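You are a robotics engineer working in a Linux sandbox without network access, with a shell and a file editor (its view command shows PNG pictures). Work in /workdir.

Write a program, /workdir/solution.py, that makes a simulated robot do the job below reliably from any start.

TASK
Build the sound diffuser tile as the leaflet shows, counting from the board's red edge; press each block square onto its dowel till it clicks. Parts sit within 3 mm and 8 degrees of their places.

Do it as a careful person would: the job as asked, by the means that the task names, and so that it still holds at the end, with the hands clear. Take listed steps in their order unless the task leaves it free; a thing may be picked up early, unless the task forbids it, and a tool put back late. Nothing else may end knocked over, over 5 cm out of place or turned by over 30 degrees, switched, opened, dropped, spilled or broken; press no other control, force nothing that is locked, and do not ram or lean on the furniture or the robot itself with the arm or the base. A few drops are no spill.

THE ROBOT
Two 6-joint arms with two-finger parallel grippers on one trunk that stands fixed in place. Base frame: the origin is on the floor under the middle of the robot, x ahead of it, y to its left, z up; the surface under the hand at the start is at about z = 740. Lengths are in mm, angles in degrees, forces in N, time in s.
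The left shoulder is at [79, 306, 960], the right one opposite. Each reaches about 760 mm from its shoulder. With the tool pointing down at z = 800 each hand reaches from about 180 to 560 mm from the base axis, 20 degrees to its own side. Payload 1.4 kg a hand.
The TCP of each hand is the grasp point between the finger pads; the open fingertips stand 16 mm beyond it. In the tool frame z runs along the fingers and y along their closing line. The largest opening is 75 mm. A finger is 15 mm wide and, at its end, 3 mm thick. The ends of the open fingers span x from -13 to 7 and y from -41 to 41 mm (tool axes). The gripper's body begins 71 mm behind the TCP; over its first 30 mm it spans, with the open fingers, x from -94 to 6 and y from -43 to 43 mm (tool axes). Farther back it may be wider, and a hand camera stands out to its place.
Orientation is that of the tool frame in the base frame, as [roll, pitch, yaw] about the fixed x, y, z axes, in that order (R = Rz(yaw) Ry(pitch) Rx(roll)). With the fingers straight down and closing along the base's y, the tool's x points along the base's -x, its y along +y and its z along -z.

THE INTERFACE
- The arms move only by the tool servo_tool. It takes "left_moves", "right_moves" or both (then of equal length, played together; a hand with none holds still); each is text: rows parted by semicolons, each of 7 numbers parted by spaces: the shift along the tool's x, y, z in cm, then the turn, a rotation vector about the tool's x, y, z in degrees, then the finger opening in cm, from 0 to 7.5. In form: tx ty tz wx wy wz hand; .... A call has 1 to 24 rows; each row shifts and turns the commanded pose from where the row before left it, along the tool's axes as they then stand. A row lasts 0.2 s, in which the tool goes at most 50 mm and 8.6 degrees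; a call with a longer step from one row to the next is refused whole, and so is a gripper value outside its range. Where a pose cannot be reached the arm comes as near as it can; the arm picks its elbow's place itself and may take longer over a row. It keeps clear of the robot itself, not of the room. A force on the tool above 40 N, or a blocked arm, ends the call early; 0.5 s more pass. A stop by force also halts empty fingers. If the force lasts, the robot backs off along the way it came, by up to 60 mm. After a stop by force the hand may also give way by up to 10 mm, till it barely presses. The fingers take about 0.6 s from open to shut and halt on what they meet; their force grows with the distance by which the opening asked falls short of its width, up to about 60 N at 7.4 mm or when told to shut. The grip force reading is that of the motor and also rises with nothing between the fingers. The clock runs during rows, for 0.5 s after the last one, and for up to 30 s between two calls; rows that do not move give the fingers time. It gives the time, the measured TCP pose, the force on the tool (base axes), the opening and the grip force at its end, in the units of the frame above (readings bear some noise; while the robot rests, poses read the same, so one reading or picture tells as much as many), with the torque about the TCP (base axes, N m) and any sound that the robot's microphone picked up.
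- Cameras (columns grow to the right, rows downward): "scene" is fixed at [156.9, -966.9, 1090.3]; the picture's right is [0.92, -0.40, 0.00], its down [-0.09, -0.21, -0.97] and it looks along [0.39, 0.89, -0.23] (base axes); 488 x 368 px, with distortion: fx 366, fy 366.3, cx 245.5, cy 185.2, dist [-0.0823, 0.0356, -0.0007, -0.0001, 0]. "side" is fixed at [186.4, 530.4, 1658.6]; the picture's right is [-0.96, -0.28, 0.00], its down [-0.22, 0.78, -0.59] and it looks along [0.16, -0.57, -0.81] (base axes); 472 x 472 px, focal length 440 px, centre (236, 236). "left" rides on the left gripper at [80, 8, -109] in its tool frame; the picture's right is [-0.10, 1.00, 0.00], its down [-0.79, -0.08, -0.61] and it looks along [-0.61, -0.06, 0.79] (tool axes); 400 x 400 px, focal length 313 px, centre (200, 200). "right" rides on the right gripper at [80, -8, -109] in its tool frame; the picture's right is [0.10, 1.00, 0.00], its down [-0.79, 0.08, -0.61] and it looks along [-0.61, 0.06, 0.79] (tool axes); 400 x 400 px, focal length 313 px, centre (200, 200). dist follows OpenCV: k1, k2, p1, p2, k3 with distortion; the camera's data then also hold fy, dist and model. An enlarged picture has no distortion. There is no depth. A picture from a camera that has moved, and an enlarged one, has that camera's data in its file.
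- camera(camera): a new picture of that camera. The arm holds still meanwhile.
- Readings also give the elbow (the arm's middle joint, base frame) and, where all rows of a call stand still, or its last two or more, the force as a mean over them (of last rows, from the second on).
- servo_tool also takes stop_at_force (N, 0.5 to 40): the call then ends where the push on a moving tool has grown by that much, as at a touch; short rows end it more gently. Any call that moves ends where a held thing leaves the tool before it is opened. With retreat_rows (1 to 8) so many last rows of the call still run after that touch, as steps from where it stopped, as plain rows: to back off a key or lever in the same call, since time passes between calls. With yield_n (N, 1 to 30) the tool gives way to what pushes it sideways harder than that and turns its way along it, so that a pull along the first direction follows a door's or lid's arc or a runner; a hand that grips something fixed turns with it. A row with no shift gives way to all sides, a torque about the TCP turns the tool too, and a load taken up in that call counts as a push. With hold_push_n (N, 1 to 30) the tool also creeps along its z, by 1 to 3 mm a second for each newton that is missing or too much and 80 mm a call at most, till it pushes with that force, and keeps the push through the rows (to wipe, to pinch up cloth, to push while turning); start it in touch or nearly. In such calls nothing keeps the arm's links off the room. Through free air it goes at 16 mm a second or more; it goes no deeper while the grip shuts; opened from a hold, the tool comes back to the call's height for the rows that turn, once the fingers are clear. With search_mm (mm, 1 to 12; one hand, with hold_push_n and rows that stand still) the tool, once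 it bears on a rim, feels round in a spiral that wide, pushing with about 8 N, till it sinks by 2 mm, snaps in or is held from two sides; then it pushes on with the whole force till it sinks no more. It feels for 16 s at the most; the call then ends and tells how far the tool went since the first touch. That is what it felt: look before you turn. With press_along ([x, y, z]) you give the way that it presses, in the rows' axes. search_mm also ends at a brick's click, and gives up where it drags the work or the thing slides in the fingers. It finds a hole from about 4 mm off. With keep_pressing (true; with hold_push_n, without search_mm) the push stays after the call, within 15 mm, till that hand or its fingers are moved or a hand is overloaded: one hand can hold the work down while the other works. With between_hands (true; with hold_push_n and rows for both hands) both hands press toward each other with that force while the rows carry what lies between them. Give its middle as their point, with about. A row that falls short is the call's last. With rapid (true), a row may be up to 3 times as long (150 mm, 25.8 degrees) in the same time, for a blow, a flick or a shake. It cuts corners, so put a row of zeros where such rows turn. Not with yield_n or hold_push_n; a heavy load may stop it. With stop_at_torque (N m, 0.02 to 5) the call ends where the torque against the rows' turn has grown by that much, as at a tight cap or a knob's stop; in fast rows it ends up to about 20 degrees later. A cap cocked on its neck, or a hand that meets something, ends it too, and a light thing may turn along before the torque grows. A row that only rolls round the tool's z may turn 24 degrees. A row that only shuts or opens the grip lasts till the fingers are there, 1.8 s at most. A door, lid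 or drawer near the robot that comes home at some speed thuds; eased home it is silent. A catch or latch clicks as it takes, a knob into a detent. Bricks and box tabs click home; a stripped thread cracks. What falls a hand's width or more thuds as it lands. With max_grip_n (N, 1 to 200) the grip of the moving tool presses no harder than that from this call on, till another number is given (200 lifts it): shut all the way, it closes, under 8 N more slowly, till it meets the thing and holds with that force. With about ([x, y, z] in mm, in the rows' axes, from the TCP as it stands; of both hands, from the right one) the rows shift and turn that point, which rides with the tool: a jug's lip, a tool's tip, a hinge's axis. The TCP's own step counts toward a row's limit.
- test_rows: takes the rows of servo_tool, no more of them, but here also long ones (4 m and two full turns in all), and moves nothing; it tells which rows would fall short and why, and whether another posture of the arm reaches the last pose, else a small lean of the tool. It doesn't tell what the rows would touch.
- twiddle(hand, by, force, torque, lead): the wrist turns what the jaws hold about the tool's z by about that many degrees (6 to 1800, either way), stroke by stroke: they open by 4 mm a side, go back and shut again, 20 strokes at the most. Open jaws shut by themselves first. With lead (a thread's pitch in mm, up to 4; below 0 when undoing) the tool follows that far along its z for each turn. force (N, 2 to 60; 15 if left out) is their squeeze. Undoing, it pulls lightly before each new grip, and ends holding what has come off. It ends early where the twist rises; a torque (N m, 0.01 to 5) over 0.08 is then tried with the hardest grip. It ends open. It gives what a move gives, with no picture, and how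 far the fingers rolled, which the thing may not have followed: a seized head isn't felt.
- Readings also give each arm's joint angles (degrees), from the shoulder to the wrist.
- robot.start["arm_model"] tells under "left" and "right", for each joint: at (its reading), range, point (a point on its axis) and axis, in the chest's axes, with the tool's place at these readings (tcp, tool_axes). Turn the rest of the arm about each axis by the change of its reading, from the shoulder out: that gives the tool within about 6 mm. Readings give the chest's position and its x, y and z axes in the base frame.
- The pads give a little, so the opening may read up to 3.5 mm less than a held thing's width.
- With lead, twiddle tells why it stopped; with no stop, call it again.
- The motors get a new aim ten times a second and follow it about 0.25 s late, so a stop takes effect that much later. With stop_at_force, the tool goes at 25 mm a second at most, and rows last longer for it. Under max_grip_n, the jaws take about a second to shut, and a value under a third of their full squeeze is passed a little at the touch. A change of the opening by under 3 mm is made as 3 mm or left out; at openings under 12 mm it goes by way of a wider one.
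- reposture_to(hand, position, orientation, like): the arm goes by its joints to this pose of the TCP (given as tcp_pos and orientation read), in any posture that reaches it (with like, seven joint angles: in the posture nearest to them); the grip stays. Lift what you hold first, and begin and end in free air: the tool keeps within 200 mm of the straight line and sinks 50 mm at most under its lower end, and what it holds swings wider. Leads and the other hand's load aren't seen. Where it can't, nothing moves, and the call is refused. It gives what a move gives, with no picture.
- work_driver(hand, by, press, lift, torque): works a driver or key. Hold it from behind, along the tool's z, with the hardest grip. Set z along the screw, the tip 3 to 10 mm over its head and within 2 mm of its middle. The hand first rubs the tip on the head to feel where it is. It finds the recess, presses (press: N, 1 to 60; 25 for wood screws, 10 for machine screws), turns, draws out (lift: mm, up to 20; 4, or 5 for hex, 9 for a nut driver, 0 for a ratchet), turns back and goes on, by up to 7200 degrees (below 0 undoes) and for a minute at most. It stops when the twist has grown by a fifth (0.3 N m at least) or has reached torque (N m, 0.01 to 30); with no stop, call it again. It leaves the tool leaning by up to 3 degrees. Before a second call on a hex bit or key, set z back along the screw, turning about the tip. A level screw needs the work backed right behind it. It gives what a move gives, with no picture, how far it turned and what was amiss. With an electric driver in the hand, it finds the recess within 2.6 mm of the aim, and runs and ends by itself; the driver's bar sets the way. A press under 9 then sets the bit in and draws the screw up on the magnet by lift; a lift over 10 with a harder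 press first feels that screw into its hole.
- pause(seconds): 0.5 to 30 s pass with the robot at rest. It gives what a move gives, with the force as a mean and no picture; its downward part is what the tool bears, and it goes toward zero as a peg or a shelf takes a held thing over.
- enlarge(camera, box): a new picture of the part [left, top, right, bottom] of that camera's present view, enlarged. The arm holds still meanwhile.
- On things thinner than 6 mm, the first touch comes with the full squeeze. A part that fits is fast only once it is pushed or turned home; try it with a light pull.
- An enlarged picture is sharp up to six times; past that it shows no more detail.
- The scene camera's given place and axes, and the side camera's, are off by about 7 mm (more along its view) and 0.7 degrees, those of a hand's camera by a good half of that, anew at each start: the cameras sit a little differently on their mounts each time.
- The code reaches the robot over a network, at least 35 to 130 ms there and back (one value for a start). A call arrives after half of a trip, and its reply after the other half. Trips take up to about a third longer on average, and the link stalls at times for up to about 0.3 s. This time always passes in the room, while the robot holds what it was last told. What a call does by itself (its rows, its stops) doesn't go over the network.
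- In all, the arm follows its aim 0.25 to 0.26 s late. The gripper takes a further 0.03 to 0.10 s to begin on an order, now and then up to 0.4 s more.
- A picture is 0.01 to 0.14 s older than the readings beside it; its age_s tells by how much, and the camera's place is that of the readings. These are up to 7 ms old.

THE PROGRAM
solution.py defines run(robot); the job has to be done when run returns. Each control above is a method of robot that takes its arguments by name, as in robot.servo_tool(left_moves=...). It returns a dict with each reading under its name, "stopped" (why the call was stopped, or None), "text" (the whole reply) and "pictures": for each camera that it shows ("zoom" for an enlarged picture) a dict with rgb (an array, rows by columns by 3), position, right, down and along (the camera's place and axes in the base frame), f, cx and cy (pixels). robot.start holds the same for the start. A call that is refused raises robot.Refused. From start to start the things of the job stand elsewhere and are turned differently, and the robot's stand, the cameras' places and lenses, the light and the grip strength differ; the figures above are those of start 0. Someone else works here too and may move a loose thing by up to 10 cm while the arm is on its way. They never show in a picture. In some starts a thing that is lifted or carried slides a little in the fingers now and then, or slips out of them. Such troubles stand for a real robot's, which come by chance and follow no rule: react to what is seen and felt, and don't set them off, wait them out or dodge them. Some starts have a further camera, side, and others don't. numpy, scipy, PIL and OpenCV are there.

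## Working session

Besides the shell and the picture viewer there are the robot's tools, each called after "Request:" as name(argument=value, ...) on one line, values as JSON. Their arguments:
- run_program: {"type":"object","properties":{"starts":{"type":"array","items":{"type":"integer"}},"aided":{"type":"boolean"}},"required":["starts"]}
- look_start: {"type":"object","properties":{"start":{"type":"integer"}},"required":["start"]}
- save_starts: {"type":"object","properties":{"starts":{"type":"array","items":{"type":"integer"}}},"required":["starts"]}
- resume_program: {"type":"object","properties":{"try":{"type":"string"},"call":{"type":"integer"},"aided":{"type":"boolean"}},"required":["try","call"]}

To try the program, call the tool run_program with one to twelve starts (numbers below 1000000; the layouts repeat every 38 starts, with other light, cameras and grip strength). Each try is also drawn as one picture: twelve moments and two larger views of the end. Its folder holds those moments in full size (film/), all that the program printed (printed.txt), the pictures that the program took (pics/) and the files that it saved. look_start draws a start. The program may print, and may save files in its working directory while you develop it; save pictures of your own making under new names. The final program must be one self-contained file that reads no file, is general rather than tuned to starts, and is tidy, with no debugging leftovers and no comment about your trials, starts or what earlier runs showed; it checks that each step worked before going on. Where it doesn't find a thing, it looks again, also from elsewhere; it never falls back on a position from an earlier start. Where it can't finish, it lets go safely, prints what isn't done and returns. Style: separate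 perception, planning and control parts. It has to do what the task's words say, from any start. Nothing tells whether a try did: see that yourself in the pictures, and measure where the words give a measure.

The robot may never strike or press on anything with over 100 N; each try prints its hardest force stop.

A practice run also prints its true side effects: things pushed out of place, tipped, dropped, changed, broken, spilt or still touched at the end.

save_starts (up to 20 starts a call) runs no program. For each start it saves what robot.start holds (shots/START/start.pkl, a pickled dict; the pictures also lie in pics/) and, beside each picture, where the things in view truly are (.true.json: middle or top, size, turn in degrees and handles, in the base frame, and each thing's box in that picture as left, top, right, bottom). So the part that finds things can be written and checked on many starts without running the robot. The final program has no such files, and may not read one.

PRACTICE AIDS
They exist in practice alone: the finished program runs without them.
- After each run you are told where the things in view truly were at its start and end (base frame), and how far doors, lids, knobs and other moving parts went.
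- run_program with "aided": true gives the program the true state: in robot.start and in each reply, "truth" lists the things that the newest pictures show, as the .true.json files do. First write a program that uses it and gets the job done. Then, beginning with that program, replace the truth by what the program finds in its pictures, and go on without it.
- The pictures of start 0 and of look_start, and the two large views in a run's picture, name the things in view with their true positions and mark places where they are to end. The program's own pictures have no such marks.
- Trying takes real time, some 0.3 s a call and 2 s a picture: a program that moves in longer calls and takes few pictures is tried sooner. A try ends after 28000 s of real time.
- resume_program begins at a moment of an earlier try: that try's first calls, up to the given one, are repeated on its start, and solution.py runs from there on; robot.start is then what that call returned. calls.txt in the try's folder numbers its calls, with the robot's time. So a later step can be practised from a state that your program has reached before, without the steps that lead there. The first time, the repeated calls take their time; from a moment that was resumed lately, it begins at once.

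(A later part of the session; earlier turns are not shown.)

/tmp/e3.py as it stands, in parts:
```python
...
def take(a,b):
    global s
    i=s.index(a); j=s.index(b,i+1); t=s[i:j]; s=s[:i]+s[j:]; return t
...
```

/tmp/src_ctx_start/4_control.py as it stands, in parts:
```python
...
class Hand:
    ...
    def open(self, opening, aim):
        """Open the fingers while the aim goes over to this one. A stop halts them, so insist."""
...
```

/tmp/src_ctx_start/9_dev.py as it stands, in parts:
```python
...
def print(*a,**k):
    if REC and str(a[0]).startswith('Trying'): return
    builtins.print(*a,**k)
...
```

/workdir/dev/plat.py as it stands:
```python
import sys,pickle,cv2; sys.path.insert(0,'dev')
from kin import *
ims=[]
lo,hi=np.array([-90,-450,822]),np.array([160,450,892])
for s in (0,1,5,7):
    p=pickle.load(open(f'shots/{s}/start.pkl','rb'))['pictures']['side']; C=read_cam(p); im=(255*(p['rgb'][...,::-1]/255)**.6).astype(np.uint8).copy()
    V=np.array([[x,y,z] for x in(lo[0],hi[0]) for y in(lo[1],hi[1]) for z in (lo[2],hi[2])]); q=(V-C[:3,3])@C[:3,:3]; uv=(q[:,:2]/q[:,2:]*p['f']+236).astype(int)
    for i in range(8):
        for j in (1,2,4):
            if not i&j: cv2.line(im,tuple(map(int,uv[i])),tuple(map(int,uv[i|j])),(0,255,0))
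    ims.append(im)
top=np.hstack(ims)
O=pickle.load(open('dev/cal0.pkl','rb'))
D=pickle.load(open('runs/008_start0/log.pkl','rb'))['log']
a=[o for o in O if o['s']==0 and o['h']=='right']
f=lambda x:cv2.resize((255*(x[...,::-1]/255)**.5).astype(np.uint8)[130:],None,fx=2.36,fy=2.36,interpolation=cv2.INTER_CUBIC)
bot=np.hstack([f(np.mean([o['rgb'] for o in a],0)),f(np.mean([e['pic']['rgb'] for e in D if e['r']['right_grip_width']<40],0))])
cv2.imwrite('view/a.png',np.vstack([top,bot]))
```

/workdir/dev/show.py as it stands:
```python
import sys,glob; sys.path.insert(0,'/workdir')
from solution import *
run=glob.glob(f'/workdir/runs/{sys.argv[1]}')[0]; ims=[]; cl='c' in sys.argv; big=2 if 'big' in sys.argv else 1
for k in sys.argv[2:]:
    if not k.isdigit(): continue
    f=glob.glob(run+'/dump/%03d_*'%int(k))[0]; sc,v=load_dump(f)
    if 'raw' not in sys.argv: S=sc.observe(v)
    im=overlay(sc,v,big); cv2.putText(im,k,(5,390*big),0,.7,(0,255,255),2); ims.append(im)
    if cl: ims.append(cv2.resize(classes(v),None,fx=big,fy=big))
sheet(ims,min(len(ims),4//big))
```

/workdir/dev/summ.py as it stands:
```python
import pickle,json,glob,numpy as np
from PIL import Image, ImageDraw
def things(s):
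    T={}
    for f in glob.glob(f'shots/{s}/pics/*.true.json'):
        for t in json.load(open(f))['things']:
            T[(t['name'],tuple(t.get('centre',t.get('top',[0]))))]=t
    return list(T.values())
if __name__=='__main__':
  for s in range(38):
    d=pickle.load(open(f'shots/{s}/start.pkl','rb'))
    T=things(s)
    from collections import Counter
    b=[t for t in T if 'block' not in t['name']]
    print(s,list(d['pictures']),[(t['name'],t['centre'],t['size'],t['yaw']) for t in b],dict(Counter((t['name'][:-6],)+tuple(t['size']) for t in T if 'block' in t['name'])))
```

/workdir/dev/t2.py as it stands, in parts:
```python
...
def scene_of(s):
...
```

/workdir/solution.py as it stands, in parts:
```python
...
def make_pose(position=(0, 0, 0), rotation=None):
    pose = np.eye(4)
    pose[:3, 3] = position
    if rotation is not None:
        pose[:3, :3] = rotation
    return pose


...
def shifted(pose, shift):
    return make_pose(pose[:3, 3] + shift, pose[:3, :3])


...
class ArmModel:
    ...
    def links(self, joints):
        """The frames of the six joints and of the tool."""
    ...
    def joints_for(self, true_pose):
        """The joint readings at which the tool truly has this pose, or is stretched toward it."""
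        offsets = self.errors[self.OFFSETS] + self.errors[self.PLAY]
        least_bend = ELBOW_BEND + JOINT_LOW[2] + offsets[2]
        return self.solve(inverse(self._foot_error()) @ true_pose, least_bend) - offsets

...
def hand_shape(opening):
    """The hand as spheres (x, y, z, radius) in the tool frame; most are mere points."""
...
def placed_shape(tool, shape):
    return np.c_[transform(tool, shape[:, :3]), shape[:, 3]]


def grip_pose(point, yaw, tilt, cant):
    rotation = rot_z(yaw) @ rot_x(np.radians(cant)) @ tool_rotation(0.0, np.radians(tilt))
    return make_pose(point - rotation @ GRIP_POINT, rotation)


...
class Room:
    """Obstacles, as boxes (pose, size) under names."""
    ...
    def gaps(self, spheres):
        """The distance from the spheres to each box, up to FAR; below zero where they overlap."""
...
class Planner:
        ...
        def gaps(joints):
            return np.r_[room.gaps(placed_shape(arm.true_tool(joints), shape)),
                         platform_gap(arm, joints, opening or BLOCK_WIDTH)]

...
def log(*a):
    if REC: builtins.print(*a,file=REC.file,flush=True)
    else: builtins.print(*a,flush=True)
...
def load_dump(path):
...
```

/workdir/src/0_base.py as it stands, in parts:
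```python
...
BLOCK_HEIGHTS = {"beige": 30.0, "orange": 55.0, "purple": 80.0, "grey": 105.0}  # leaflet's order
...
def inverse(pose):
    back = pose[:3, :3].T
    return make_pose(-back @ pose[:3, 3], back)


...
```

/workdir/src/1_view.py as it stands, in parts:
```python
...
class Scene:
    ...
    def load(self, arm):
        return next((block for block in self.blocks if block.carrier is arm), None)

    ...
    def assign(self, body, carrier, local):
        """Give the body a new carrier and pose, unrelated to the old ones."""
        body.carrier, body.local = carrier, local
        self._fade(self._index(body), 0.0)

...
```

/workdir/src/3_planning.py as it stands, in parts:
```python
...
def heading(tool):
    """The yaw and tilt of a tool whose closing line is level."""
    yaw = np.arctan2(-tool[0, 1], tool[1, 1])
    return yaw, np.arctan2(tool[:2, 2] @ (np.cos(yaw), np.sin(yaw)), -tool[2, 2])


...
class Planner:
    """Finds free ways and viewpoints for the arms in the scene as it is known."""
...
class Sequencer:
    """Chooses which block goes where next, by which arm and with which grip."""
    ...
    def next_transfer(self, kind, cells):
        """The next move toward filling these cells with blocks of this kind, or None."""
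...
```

```bash
cd /workdir; cat > dev/t2e.py <<'E'
# offline sequencer with each layout's measured arm errors
import sys; sys.path.insert(0,'/workdir'); sys.path.insert(0,'/workdir/dev')
from t2 import *
ERR=pickle.load(open('dev/errors.pkl','rb')); ERR.pop(25,None)
for s in map(int,sys.argv[1:]):
    sc=scene_of(s%38)
    e=ERR.get(s%38 if s<38 else sorted(ERR)[(s*7+s//38*3)%len(ERR)])
    if e:
        for k,a in sc.arms.items(): a.errors=e[k].copy()
    pl=Planner(sc); sq=Sequencer(sc,pl); out=[]; t0=time.time(); tm=0
    for n in range(40):
        todo=[c for c in sc.plan if not any(b.cell==c for b in sc.blocks)]
        if not todo: break
        kind=min((sc.plan[c] for c in todo),key=BLOCK_HEIGHTS.get)
        t1=time.time(); t=sq.next_transfer(kind,[c for c in todo if sc.plan[c]==kind]); tm=max(tm,time.time()-t1)
        if t is None: out.append('FAIL '+kind+str([b.local[:2,3] for b in sc.loose if b.kind==kind])); break
        out.append(('' if t.cell else '*')+t.block.kind[0]+t.take.arm.side[0].upper()+'%.0f'%np.degrees(heading(t.take.tool)[1]))
        if t.cell: sc.assign(t.block,sc.board,inverse(sc.board.local)@t.target); t.block.cell=t.cell
        else: t.block.local=t.target; t.block.detours+=1
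    print(s,len(out),' '.join(o for o in out if o[0] in '*F'),'t%.0f/%.1f'%(time.time()-t0,tm),flush=True)
E
(python3 dev/t2e.py $(seq 0 18) > /tmp/a.txt 2>&1 &) ; python3 dev/t2e.py $(seq 19 37) > /tmp/b.txt 2>&1; sleep 20; cat /tmp/a.txt /tmp/b.txt; cat dev/show.py; cat dev/plat.py | head -40
```

```text
Still running in the background as job /tmp/bash_jobs.1000/6166ea525731 (pid 9055).
```

```bash
cd /workdir; cat /tmp/a.txt /tmp/b.txt; cat dev/show.py; cat dev/plat.py | head -40; python3 dev/show.py 030_start35 c 46 45 47
```

```text
0 20 *bL28 *oR61 *pL15 *gL22 *pR40 t53/18.3
1 16 *gR15 t28/3.8
2 16 *bL8 t33/4.5
3 15  t24/3.4
4 16 *pL22 t30/6.4
5 15  t23/3.3
6 15  t24/3.0
7 15  t28/4.4
8 16 *bL15 t29/3.8
9 18 *pL15 *pL28 *gL40 t36/8.4
10 15  t28/4.1
11 17 *bL45 *gR28 t27/3.0
12 15  t26/3.5
13 16 *gL50 t32/4.4
14 17 *pL15 *gL50 t55/21.1
15 17 *gR22 *pL40 t39/14.0
16 15  t26/4.1
17 15  t29/4.2
19 18 *oL54 *oL22 *gR22 t33/7.2
20 19 *bL50 *bL50 *oL15 *pL15 t45/7.8
21 15  t26/3.5
22 20 *oR8 *gL22 *bL34 *bL34 *oL54 t44/7.1
23 17 *oR61 *pL50 t46/22.2
24 18 *oL15 *gR22 *bR50 t37/4.4
25 16 *gR34 t24/2.6
26 15  t28/4.1
27 16 *bL8 t29/3.1
28 16 *gL50 t41/15.4
29 15  t27/3.7
30 15  t27/3.9
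31 16 *pR54 t37/9.1
32 17 *oL50 *gR15 t38/5.1
33 16 *gR15 t26/3.4
34 15  t24/3.6
35 17 *oL34 *bL0 t38/4.8
import sys,glob; sys.path.insert(0,'/workdir')
from solution import *
run=glob.glob(f'/workdir/runs/{sys.argv[1]}')[0]; ims=[]; cl='c' in sys.argv; big=2 if 'big' in sys.argv else 1
for k in sys.argv[2:]:
    if not k.isdigit(): continue
    f=glob.glob(run+'/dump/%03d_*'%int(k))[0]; sc,v=load_dump(f)
    if 'raw' not in sys.argv: S=sc.observe(v)
    im=overlay(sc,v,big); cv2.putText(im,k,(5,390*big),0,.7,(0,255,255),2); ims.append(im)
    if cl: ims.append(cv2.resize(classes(v),None,fx=big,fy=big))
sheet(ims,min(len(ims),4//big))
import sys,pickle,cv2; sys.path.insert(0,'dev')
from kin import *
ims=[]
lo,hi=np.array([-90,-450,822]),np.array([160,450,892])
for s in (0,1,5,7):
    p=pickle.load(open(f'shots/{s}/start.pkl','rb'))['pictures']['side']; C=read_cam(p); im=(255*(p['rgb'][...,::-1]/255)**.6).astype(np.uint8).copy()
    V=np.array([[x,y,z] for x in(lo[0],hi[0]) for y in(lo[1],hi[1]) for z in (lo[2],hi[2])]); q=(V-C[:3,3])@C[:3,:3]; uv=(q[:,:2]/q[:,2:]*p['f']+236).astype(int)
    for i in range(8):
        for j in (1,2,4):
            if not i&j: cv2.line(im,tuple(map(int,uv[i])),tuple(map(int,uv[i|j])),(0,255,0))
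    ims.append(im)
top=np.hstack(ims)
O=pickle.load(open('dev/cal0.pkl','rb'))
D=pickle.load(open('runs/008_start0/log.pkl','rb'))['log']
a=[o for o in O if o['s']==0 and o['h']=='right']
f=lambda x:cv2.resize((255*(x[...,::-1]/255)**.5).astype(np.uint8)[130:],None,fx=2.36,fy=2.36,interpolation=cv2.INTER_CUBIC)
bot=np.hstack([f(np.mean([o['rgb'] for o in a],0)),f(np.mean([e['pic']['rgb'] for e in D if e['r']['right_grip_width']<40],0))])
cv2.imwrite('view/a.png',np.vstack([top,bot]))
```

View /workdir/view/a.png

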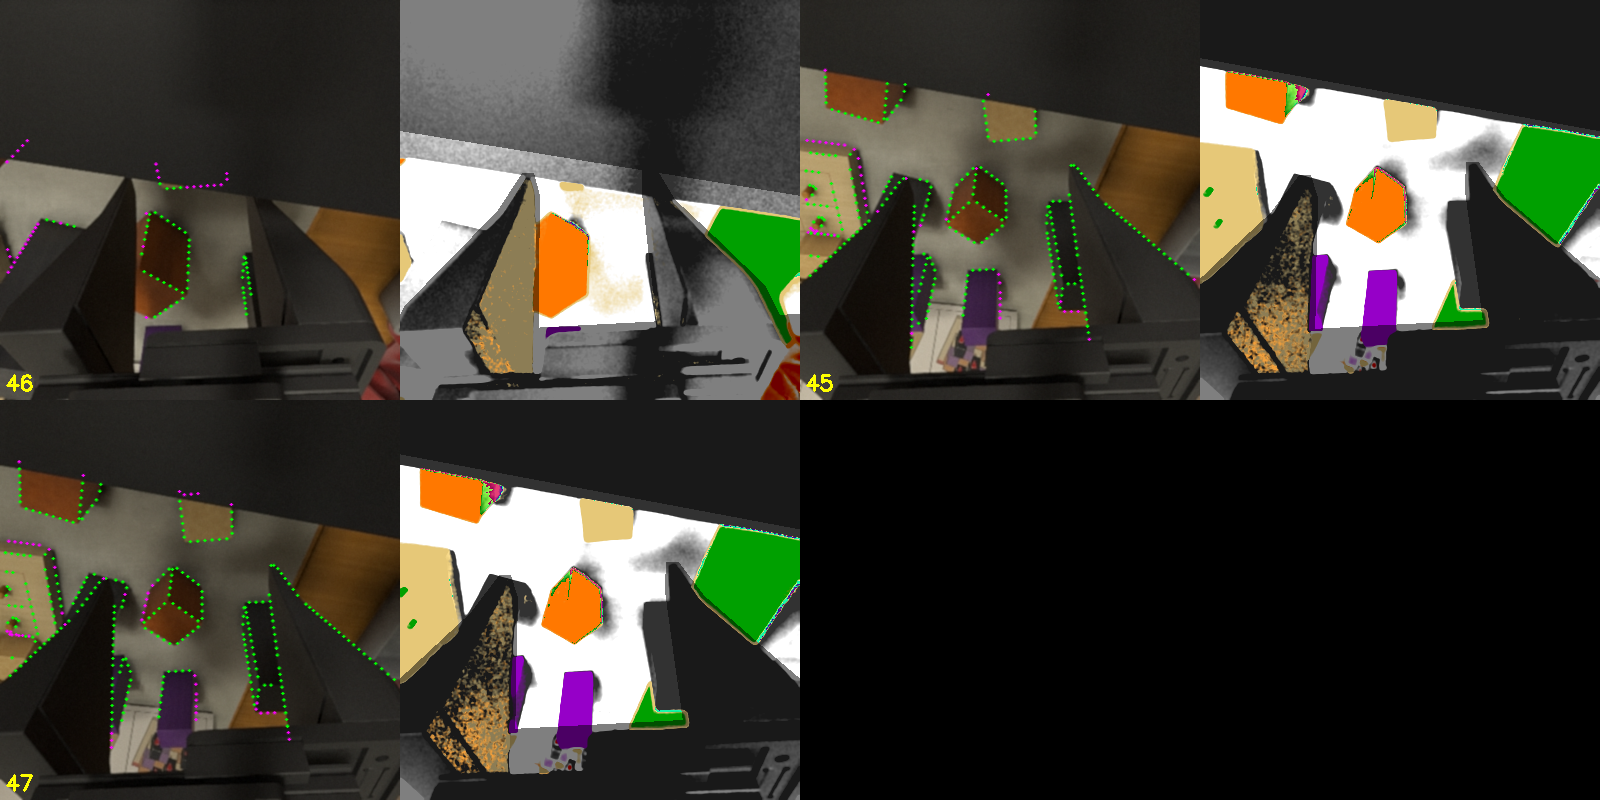

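```bash
cd /workdir; cat > dev/m.py <<'E'
# triangulate the platform's front top edge
import sys,glob; sys.path.insert(0,'/workdir')
from solution import *
rows=[]
for run in ['030_start35','029_start16','030_start16','030_start32','030_start42','029_start30','028_start99','028_start77','030_start34','029_start22']:
    fs=sorted(glob.glob('runs/'+run+'/dump/*before*'))
    sc,v=load_dump(fs[4]); T=[t for f in fs[:6] for t in pickle.load(open(f,'rb'))['truth'] if 'board' in t['name']][0]
    G=np.r_[np.array(T['centre'][:2])-sc.board.local[:2,3],0]; seen=[]
    for f in fs:
        d=pickle.load(open(f,'rb')); C=shifted(d['poses'][1],G)
        if C[0,3]>200 or any(np.linalg.norm(C[:3,3]-s)<8 for s in seen): continue
        seen.append(C[:3,3]); g=cv2.GaussianBlur(np.log(d['picture']['rgb'].mean(2)+10).astype(np.float32),(0,0),1.)
        ys=C[1,3]+np.linspace(-150,150,200); best=[]
        for x in np.arange(150,200,.25):
            P=np.c_[np.full(200,x),ys,np.full(200,850)]; q=(P-C[:3,3])@C[:3,:3]; uv=q[:,:2]/q[:,2:]*d['picture']['f']+199.5
            ok=(uv.min(1)>2)&(uv[:,0]<397)&(uv[:,1]<190)&(q[:,2]>0)
            best.append(np.where(ok,cv2.remap(g,np.float32(uv)[None],None,1)[0],np.nan))
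        D=np.diff(best,axis=0); n=np.isfinite(D).sum(1); D=np.where(n>30,np.nanmedian(np.where(n[:,None]>30,D,0),1),0); i=D.argmax()
        if D[i]>.02: rows.append((C[0,3],C[2,3],150.125+.25*i)); print(run,f[-14:-11],C[:3,3],'x at 850: %.1f'%rows[-1][2],'%.2f'%D[i])
R=np.array(rows); s=(R[:,2]-R[:,0])/(850-R[:,1])
for z in range(830,900,5): x=R[:,2]+s*(z-850); print(z,'%.1f %.2f'%(np.median(x),np.median(abs(x-np.median(x)))))
E
python3 dev/m.py 2>&1 | tail -70; grep -n "robot's body" runs/0*/log.txt | cut -c1-260 | head -20
```

```text
030_start35 042 [186.7 468.5 945.3] x at 850: 172.1 0.10
030_start35 045 [110.4 161.5 998.5] x at 850: 164.1 0.11
030_start35 046 [121.9 173.  916.4] x at 850: 168.4 0.25
030_start35 072 [140.8 178.5 929.8] x at 850: 164.6 0.20
030_start35 087 [ 71.2  94.9 993.5] x at 850: 170.1 0.07
030_start35 088 [ 133.8  187.6 1015.2] x at 850: 164.6 0.06
030_start35 102 [ 193.1 -459.6  959.7] x at 850: 180.9 0.07
030_start35 104 [ 191.  -450.1  962.8] x at 850: 180.4 0.07
030_start35 106 [ 194.6 -432.2  977.4] x at 850: 181.6 0.07
029_start16 036 [127.5  11.4 997.8] x at 850: 163.6 0.16
029_start16 037 [140.2  11.5 916.6] x at 850: 167.1 0.28
029_start16 038 [ 178.4 -158.  1001.2] x at 850: 172.9 0.08
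029_start16 039 [ 177.4 -174.9  916.8] x at 850: 169.1 0.21
029_start16 056 [133.1  22.4 917.3] x at 850: 168.6 0.30
029_start16 059 [ 107.8  142.1 1045.3] x at 850: 166.1 0.09
029_start16 065 [170.6 138.6 998. ] x at 850: 170.1 0.08
029_start16 107 [197.3 401.1 979.2] x at 850: 175.1 0.07
029_start16 124 [ 168.5  217.7 1039.3] x at 850: 170.1 0.07
030_start16 037 [127.3  11.2 997.2] x at 850: 163.6 0.16
030_start16 038 [142.7  12.3 918.5] x at 850: 167.4 0.22
030_start16 042 [ 179.  -158.5 1000.6] x at 850: 172.1 0.08
030_start16 043 [ 178.4 -174.7  917.7] x at 850: 169.4 0.21
030_start16 060 [196.7 401.1 977.1] x at 850: 182.1 0.07
030_start32 062 [197.8 -42.7 998.9] x at 850: 197.6 0.12
028_start77 030 [ 187.  -236.9 1009.4] x at 850: 175.1 0.08
028_start77 031 [ 178.4 -258.5  916.4] x at 850: 175.4 0.18
028_start77 055 [ 187.5 -307.5 1015.5] x at 850: 173.4 0.09
028_start77 056 [ 173.3 -313.3  939.4] x at 850: 170.9 0.12
028_start77 075 [122.6 -94.2 995.1] x at 850: 164.6 0.14
028_start77 076 [150.6 -80.1 921.1] x at 850: 165.9 0.27
028_start77 132 [  89.5  -30.6 1063.8] x at 850: 167.1 0.15
030_start34 026 [ 178.9 -139.9  964.1] x at 850: 174.4 0.11
830 171.9 2.63
835 172.2 2.89
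840 171.1 3.12
845 171.0 3.22
850 170.1 4.12
855 170.1 5.22
860 170.3 6.84
865 170.6 8.83
870 170.8 10.63
875 170.9 12.03
880 170.9 12.77
885 171.0 13.35
890 171.1 14.10
895 171.2 14.96
runs/021_start39/log.txt:312:!! 617 1100.9 None ["left hand out of reach, approached as far as the arm can: row 3 (row 3: the arm would meet the robot's body; short by 9.0 mm and 2.0 degrees)"]
runs/021_start39/log.txt:434:!! 727 1271.4 None ["left hand out of reach, approached as far as the arm can: row 3 (row 3: the arm would meet the robot's body; short by 23.0 mm and 4.0 degrees)"]
runs/021_start39/log.txt:468:!! 770 1336.0 None ["left hand out of reach, approached as far as the arm can: row 3 (row 3: the arm would meet the robot's body; short by 21.0 mm and 4.0 degrees)"]
runs/021_start41/log.txt:295:!! 249 610.0 None ["left hand out of reach, approached as far as the arm can: row 8 (row 8: the arm would meet the robot's body; short by 9.0 mm and 2.0 degrees)"]
runs/021_start41/log.txt:317:!! 266 640.2 None ["left hand out of reach, approached as far as the arm can: row 7 (row 7: the arm would meet the robot's body; short by 5.0 mm and 1.0 degrees)"]
runs/021_start41/log.txt:330:!! 278 659.9 None ["left hand out of reach, approached as far as the arm can: row 3 (row 3: the arm would meet the robot's body; short by 5.0 mm and 1.0 degrees)"]
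runs/021_start41/log.txt:346:!! 290 679.5 None ["left hand out of reach, approached as far as the arm can: row 3 (row 3: the arm would meet the robot's body; short by 18.0 mm and 3.0 degrees)"]
runs/029_start16/log.txt:150:!! 277 541.5 None ["right hand out of reach, approached as far as the arm can: row 1 (row 1: the arm would meet the robot's body; short by 8.0 mm and 1.0 degrees)"]
runs/030_start35/log.txt:145:!! 273 575.1 None ["right hand out of reach, approached as far as the arm can: row 1 (row 1: the arm would meet the robot's body; short by 3.0 mm and 1.0 degrees)"]
runs/030_start35/log.txt:210:!! 392 796.7 None ["right hand out of reach, approached as far as the arm can: row 3 (row 3: the arm would meet the robot's body; short by 7.0 mm and 1.0 degrees)"]
runs/030_start35/log.txt:214:!! 401 807.0 None ["right hand out of reach, approached as far as the arm can: row 1 (row 1: the arm would meet the robot's body; short by 6.0 mm and 1.0 degrees)"]
runs/030_start35/log.txt:219:!! 410 817.9 None ["right hand out of reach, approached as far as the arm can: row 3 (row 3: the arm would meet the robot's body; short by 5.0 mm and 1.0 degrees)"]
```

```bash
cd /workdir; cat /tmp/a.txt /tmp/b.txt | grep -E "^(18|36|37) "; python3 - <<'E'
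import pickle
print(sorted({tuple(round(x) for x in pickle.load(open(f'shots/{s}/start.pkl','rb'))['chest position']) for s in range(38)}))
E
ls runs/030_start35; sed -n '1,4p;273p' runs/030_start35/calls.txt | cut -c1-400; sed -n '138,150p;205,222p' runs/030_start35/log.txt | cut -c1-220; sed -n '144,156p' runs/029_start16/log.txt | cut -c1-200
```

```text
18 16 *pL22 t33/3.7
36 16 *oR50 t56/27.5
[(0, 0, 960)]
calls.txt
dump
film
film.png
log.txt
pics
printed.txt
solution.py
1 0.8 s reposture_to
2 1.6 s reposture_to
3 2.4 s servo_tool
4 3.2 s servo_tool
273 575.1 s servo_tool
TRANSFER 523.0 247 beige block [208.  185.7] left [ 15.6 -10. ] [227. 209.] [ 90. -10.]
   settle 0 [-2.  -0.6 -0.3] [0.6 0.2 0.1]
   settle 1 [-2.1 -0.2 -0.6] [1.5 0.1 0.4]
   destination tile 0 0.00
   settle 0 [-2.4 -0.2 -1. ] [0.7 0.  0.3]
TRANSFER 557.6 264 beige block [225.7 210.8] right [90.7 22. ] (3, 2) [92.5 22. ]
   settle 0 [ 0.4 -0.4  2.6] [-0.1  0.1 -0.8]
!! 273 575.1 None ["right hand out of reach, approached as far as the arm can: row 1 (row 1: the arm would meet the robot's body; short by 3.0 mm and 1.0 degrees)"]
SETBACK 575.9 274 the right arm fell short of its aim
TRANSFER 579.1 276 beige block [226.4 210. ] right [90.5 15. ] (3, 2) [92.5 15. ]
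   settle 0 [ 0.9 -1.6 -0.9] [-0.3  0.5  0.3]
   settle 0 [-0.8  0.4  1.1] [ 0.2 -0.1 -0.3]
   destination tile 347 0.85
   thread 4.0 [-0.7  0.4  3.9]
   pressed 21.0 True [2.3, 0.9, 19.8] [-0.3  0.8  0.1]
   HOME
TRANSFER 786.3 386 orange block [ 224.2 -279.8] right [79.9 22. ] (3, 1) [92.5 22. ]
   settle 0 [ 1.4 -0.5  0.5] [-0.4  0.2 -0.1]
!! 392 796.7 None ["right hand out of reach, approached as far as the arm can: row 3 (row 3: the arm would meet the robot's body; short by 7.0 mm and 1.0 degrees)"]
SETBACK 797.5 393 the right arm fell short of its aim
TRANSFER 800.1 395 orange block [ 224.1 -279. ] right [79.6 28. ] (3, 1) [92.2 28. ]
   settle 0 [ 0.9 -0.1  0.1] [-0.3  0.  -0. ]
!! 401 807.0 None ["right hand out of reach, approached as far as the arm can: row 1 (row 1: the arm would meet the robot's body; short by 6.0 mm and 1.0 degrees)"]
SETBACK 807.8 402 the right arm fell short of its aim
TRANSFER 810.2 404 orange block [ 224.1 -278.8] right [79.5 15. ] (3, 1) [92.2 15. ]
   settle 0 [0.3 0.3 0.3] [-0.1 -0.1 -0.1]
   see 107 call 409 weak Board  [379.1 -40.4 750. ] 3294 0.94 62 0.50 ([376.0, -43.0, 756.0], 0)
!! 410 817.9 None ["right hand out of reach, approached as far as the arm can: row 3 (row 3: the arm would meet the robot's body; short by 5.0 mm and 1.0 degrees)"]
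SETBACK 818.7 411 the right arm fell short of its aim
NOTE settle 6 [-2.5  4.4 -1.2]
SETBACK 509.9 260 the left hand doesn't come to its aim
   destination tile 354 0.93
   settle 1 [ 1.8  0.6 -2.6] [-2.  -0.7  1.6]
TRANSFER 527.4 270 beige block [225.7  27.9] right [89.9 15. ] (2, 3) [-1.3 15. ]
   settle 0 [ 0.1 -0.1  1.9] [-0.   0.  -0.6]
!! 277 541.5 None ["right hand out of reach, approached as far as the arm can: row 1 (row 1: the arm would meet the robot's body; short by 8.0 mm and 1.0 degrees)"]
SETBACK 542.3 278 the right arm fell short of its aim
TRANSFER 544.9 280 beige block [225.2  26.5] left [-90.2   8. ] (2, 3) [-1.4  8. ]
   settle 0 [ 2.8 -1.2 -0.3] [-0.8  0.3  0.1]
   settle 1 [ 0.1  0.8 -2. ] [-0.8 -0.5  1.2]
   destination tile 354 0.91
   sight [  1.6   0.9 111.5] tile 352 0.92
```

```bash
cd /workdir; cat > dev/n.py <<'E'
import sys,glob,re; sys.path.insert(0,'/workdir')
import solution as S
from solution import *
out=[]
for run in sorted(glob.glob('runs/02[89]*')+glob.glob('runs/030*')):
    fs=sorted(glob.glob(run+'/dump/*before*'))
    if len(fs)<15: continue
    sc,v=load_dump(fs[14]); L=open(run+'/log.txt').read().split('TRANSFER')[1:]
    for t in L:
        m=re.match(r' \S+ (\d+) (\w+) block \[(.*?)\] (\w+) \[(.*?)\]',t); p=np.array(m[3].split(),float); yaw,tilt=map(float,m[5].split()); a=sc.arms[m[4]]; h=BLOCK_HEIGHTS[m[2]]
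        tool=grip_pose(np.r_[p,740+h-(12 if h==30 else 26)],np.radians(yaw),tilt,0); g=[]
        for top in (850,862):
            R=Room({0:(make_pose((35,0,top-30)),np.array([250,860,60.]))})
            for T in (a.links(a.joints_for(tool))[-1],tool):
                H=placed_shape(T,hand_shape(53.)); g.append(R.gaps(H)[0])
        i=np.argmin([R.gaps(H[i:i+1])[0] for i in range(len(H))]) if g[2]<30 else 0
        if g[2]<30: out.append((g[2],run[5:],m[1],m[2],p,m[4],yaw,tilt,np.array(g),hand_shape(53.)[i],'FAIL' if "robot's body" in t else ''))
for o in sorted(out,key=lambda o:o[0]): print(*o[1:])
E
python3 dev/n.py | awk '!s[$1 $3 $5 $6 $7 $8]++' | cut -c1-170 | head -50
```

```text
030_start35 319 orange [197.4  80.3] right -8.0 8.0 [ 5.7  5.4 -6.3 -6.6] [  88.    0. -117.   24.] 
030_start35 185 beige [207.8 185.4] left 15.5 0.0 [ 6.2  8.  -5.8 -4. ] [  88.    0. -117.   24.] 
030_start35 206 beige [207.8 185.4] left 15.6 0.0 [ 6.3  8.  -5.7 -4. ] [  88.    0. -117.   24.] 
030_start35 164 beige [207.7 185.3] left 15.6 0.0 [ 6.3  8.  -5.7 -4. ] [  88.    0. -117.   24.] 
030_start35 150 beige [207.8 185.3] left 15.7 0.0 [ 6.3  8.  -5.7 -4. ] [  88.    0. -117.   24.] 
030_start35 143 beige [207.8 185.4] left 15.8 0.0 [ 6.3  8.  -5.7 -4. ] [  88.    0. -117.   24.] 
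030_start16 107 beige [210.9  50.3] right 26.4 0.0 [ 8.1  8.  -3.9 -4. ] [  88.    0. -117.   24.] 
029_start16 108 beige [213.5  49.4] right 26.5 0.0 [ 8.4  8.  -3.6 -4. ] [  88.    0. -117.   24.] 
028_start77 271 orange [214.6 -17.2] right 39.6 8.0 [ 8.8  5.4 -3.2 -6.6] [  88.    0. -117.   24.] 
028_start77 76 beige [ 218.8 -192.6] right 50.6 0.0 [ 8.4  8.1 -3.1 -3.9] [  88.    0. -117.   24.] 
029_start16 189 beige [213.2  49.5] left 26.4 0.0 [ 9.9  8.  -2.1 -4. ] [  88.    0. -117.   24.] 
028_start79 315 purple [ 248.4 -255.7] right 37.7 15.0 [11.1 16.7 -0.3  4.7] [  88.    0. -117.   24.] 
029_start29 127 beige [263.9  -2.7] right -0.9 0.0 [10.8 11.3  0.3  0.9] [  88.    0. -117.   24.] 
028_start89 205 orange [ 271.8 -338.3] right 19.8 8.0 [11.   8.   0.7 -2.5] [  88.    0. -117.   24.] 
030_start40 272 purple [244.6 -49.8] left -140.7 15.0 [12.3 15.5  3.2  6.3] [-83.4 -49.  -47.2   0. ] 
030_start33 220 orange [ 297.  -437.8] right 8.6 22.0 [3.7 4.7 3.7 4.7] [  88.    0. -117.   24.] 
030_start35 395 orange [ 224.1 -279. ] right 79.6 28.0 [5.7 6.  5.7 6. ] [  6.5  51.  -72.    0. ] FAIL
029_start16 115 beige [ 224.8 -249.8] right -61.9 0.0 [14.7 15.3  5.8  6.4] [  88.    0. -117.   24.] 
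029_start16 270 beige [225.7  27.9] right 89.9 15.0 [ 5.8 14.7  5.8 14.7] [  6.5  51.  -72.    0. ] FAIL
029_start16 237 beige [213.5  49.8] left -63.6 0.0 [5.8 4.5 5.8 0.4] [  88.    0. -117.   24.] 
030_start16 127 beige [ 222.  -248.9] right -61.8 0.0 [14.9 13.5  6.2  4.2] [  88.    0. -117.   24.] 
029_start16 80 beige [ 277.2 -184.4] right -6.8 0.0 [14.7 19.1  6.7 11.1] [  88.    0. -117.   24.] 
028_start84 170 beige [310.5  29.2] right 0.2 15.0 [7.3 8.8 6.9 8.4] [  88.    0. -117.   24.] 
030_start40 186 orange [ 266.9 -238.1] right -45.8 15.0 [10.   5.2  7.1  0.9] [  88.    0. -117.   24.] 
030_start16 81 beige [ 274.4 -183.7] right -6.8 0.0 [15.  17.2  7.1  8.8] [  88.    0. -117.   24.] 
030_start35 386 orange [ 224.2 -279.8] right 79.9 22.0 [7.2 7.6 7.2 7.6] [  6.5  51.  -72.    0. ] FAIL
030_start35 247 beige [208.  185.7] left 15.6 -10.0 [19.4 21.6  7.4  9.6] [  88.    0. -117.   24.] 
029_start29 79 beige [261.4  62. ] right 49.0 8.0 [13.3 13.1  8.1  8.9] [  88.    0. -117.   24.] 
029_start21 211 orange [304.9 250.9] left -8.6 15.0 [10.7  8.3  8.1  4.4] [  88.    0. -117.   24.] 
030_start35 404 orange [ 224.1 -278.8] right 79.5 15.0 [8.5 8.9 8.5 8.9] [  6.5  51.  -72.    0. ] FAIL
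029_start24 258 orange [ 296.1 -374.3] right 29.5 15.0 [13.6 13.   9.9  9.6] [  88.    0. -117.   24.] 
030_start35 264 beige [225.7 210.8] right 90.7 22.0 [10.4 13.9 10.4 13.9] [-95.5  51.  -53.9   0. ] FAIL
030_start35 276 beige [226.4 210. ] right 90.5 15.0 [10.7 14.7 10.7 14.7] [-95.5  51.  -53.9   0. ] 
030_start34 58 beige [257.9  -1.1] right 62.5 15.0 [11.7 19.6 11.1 19.4] [  88.    0. -117.   24.] 
030_start33 439 grey [ 294.8 -306.7] right -1.3 22.0 [23.3 27.  11.8 15.1] [  88.    0. -117.   24.] 
030_start40 124 beige [266.1 284.6] left 46.4 8.0 [14.9 14.2 12.6 10. ] [  88.    0. -117.   24.] 
028_start79 77 beige [228.2 -11.5] right 97.3 22.0 [14.6  9.4 12.7  9.4] [-95.5  51.  -53.9   0. ] 
029_start16 280 beige [225.2  26.5] left -90.2 8.0 [13.8 13.9 13.8 13.9] [-95.5 -51.  -53.9   0. ] 
028_start77 555 grey [221.3 157.8] left -121.3 22.0 [20.3 18.  14.2 12.6] [-46.2 -40.6 -26.9   0. ] 
030_start32 78 beige [301.  -19.3] right 33.8 15.0 [14.4 19.2 14.4 18.9] [  88.    0. -117.   24.] 
030_start35 126 orange [238.3 247.5] left -76.4 34.0 [15.1 16.9 15.1 16.9] [  6.5 -51.  -72.    0. ] 
029_start28 236 orange [326.1 169.6] left -10.3 28.0 [15.8  7.5 15.8  7.5] [  88.    0. -117.   24.] 
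030_start37 401 grey [ 340.3 -144.1] right -2.4 34.0 [21.3 19.3 17.1 14.6] [  88.    0. -117.   24.] 
030_start35 299 orange [ 318.9 -321.5] right -0.1 15.0 [19.2 19.8 17.3 17. ] [  88.    0. -117.   24.] 
028_start79 56 beige [ 222.9 -131.1] right 90.2 15.0 [17.9 11.6 17.6 11.6] [-95.5  51.  -53.9   0. ] 
029_start16 311 orange [ 233.  -229.3] right 89.5 15.0 [17.8 21.8 17.8 21.8] [  6.5  51.  -72.    0. ] 
028_start79 282 orange [261.5 171.9] left 47.0 8.0 [23.8 17.7 18.  10.4] [  88.    0. -117.   24.] 
030_start40 299 purple [ 245.8 -345.2] right 27.9 8.0 [30.4 30.4 18.4 18.4] [  88.    0. -117.   24.] 
030_start31 108 beige [258.1  48.5] right 141.9 22.0 [18.4 15.6 18.4 15.6] [-94.7  50.9 -51.7   0. ] 
029_start29 401 grey [ 268.3 -102.7] right 46.9 22.0 [30.2 30.5 19.2 19.6] [  88.    0. -117.   24.] 
```

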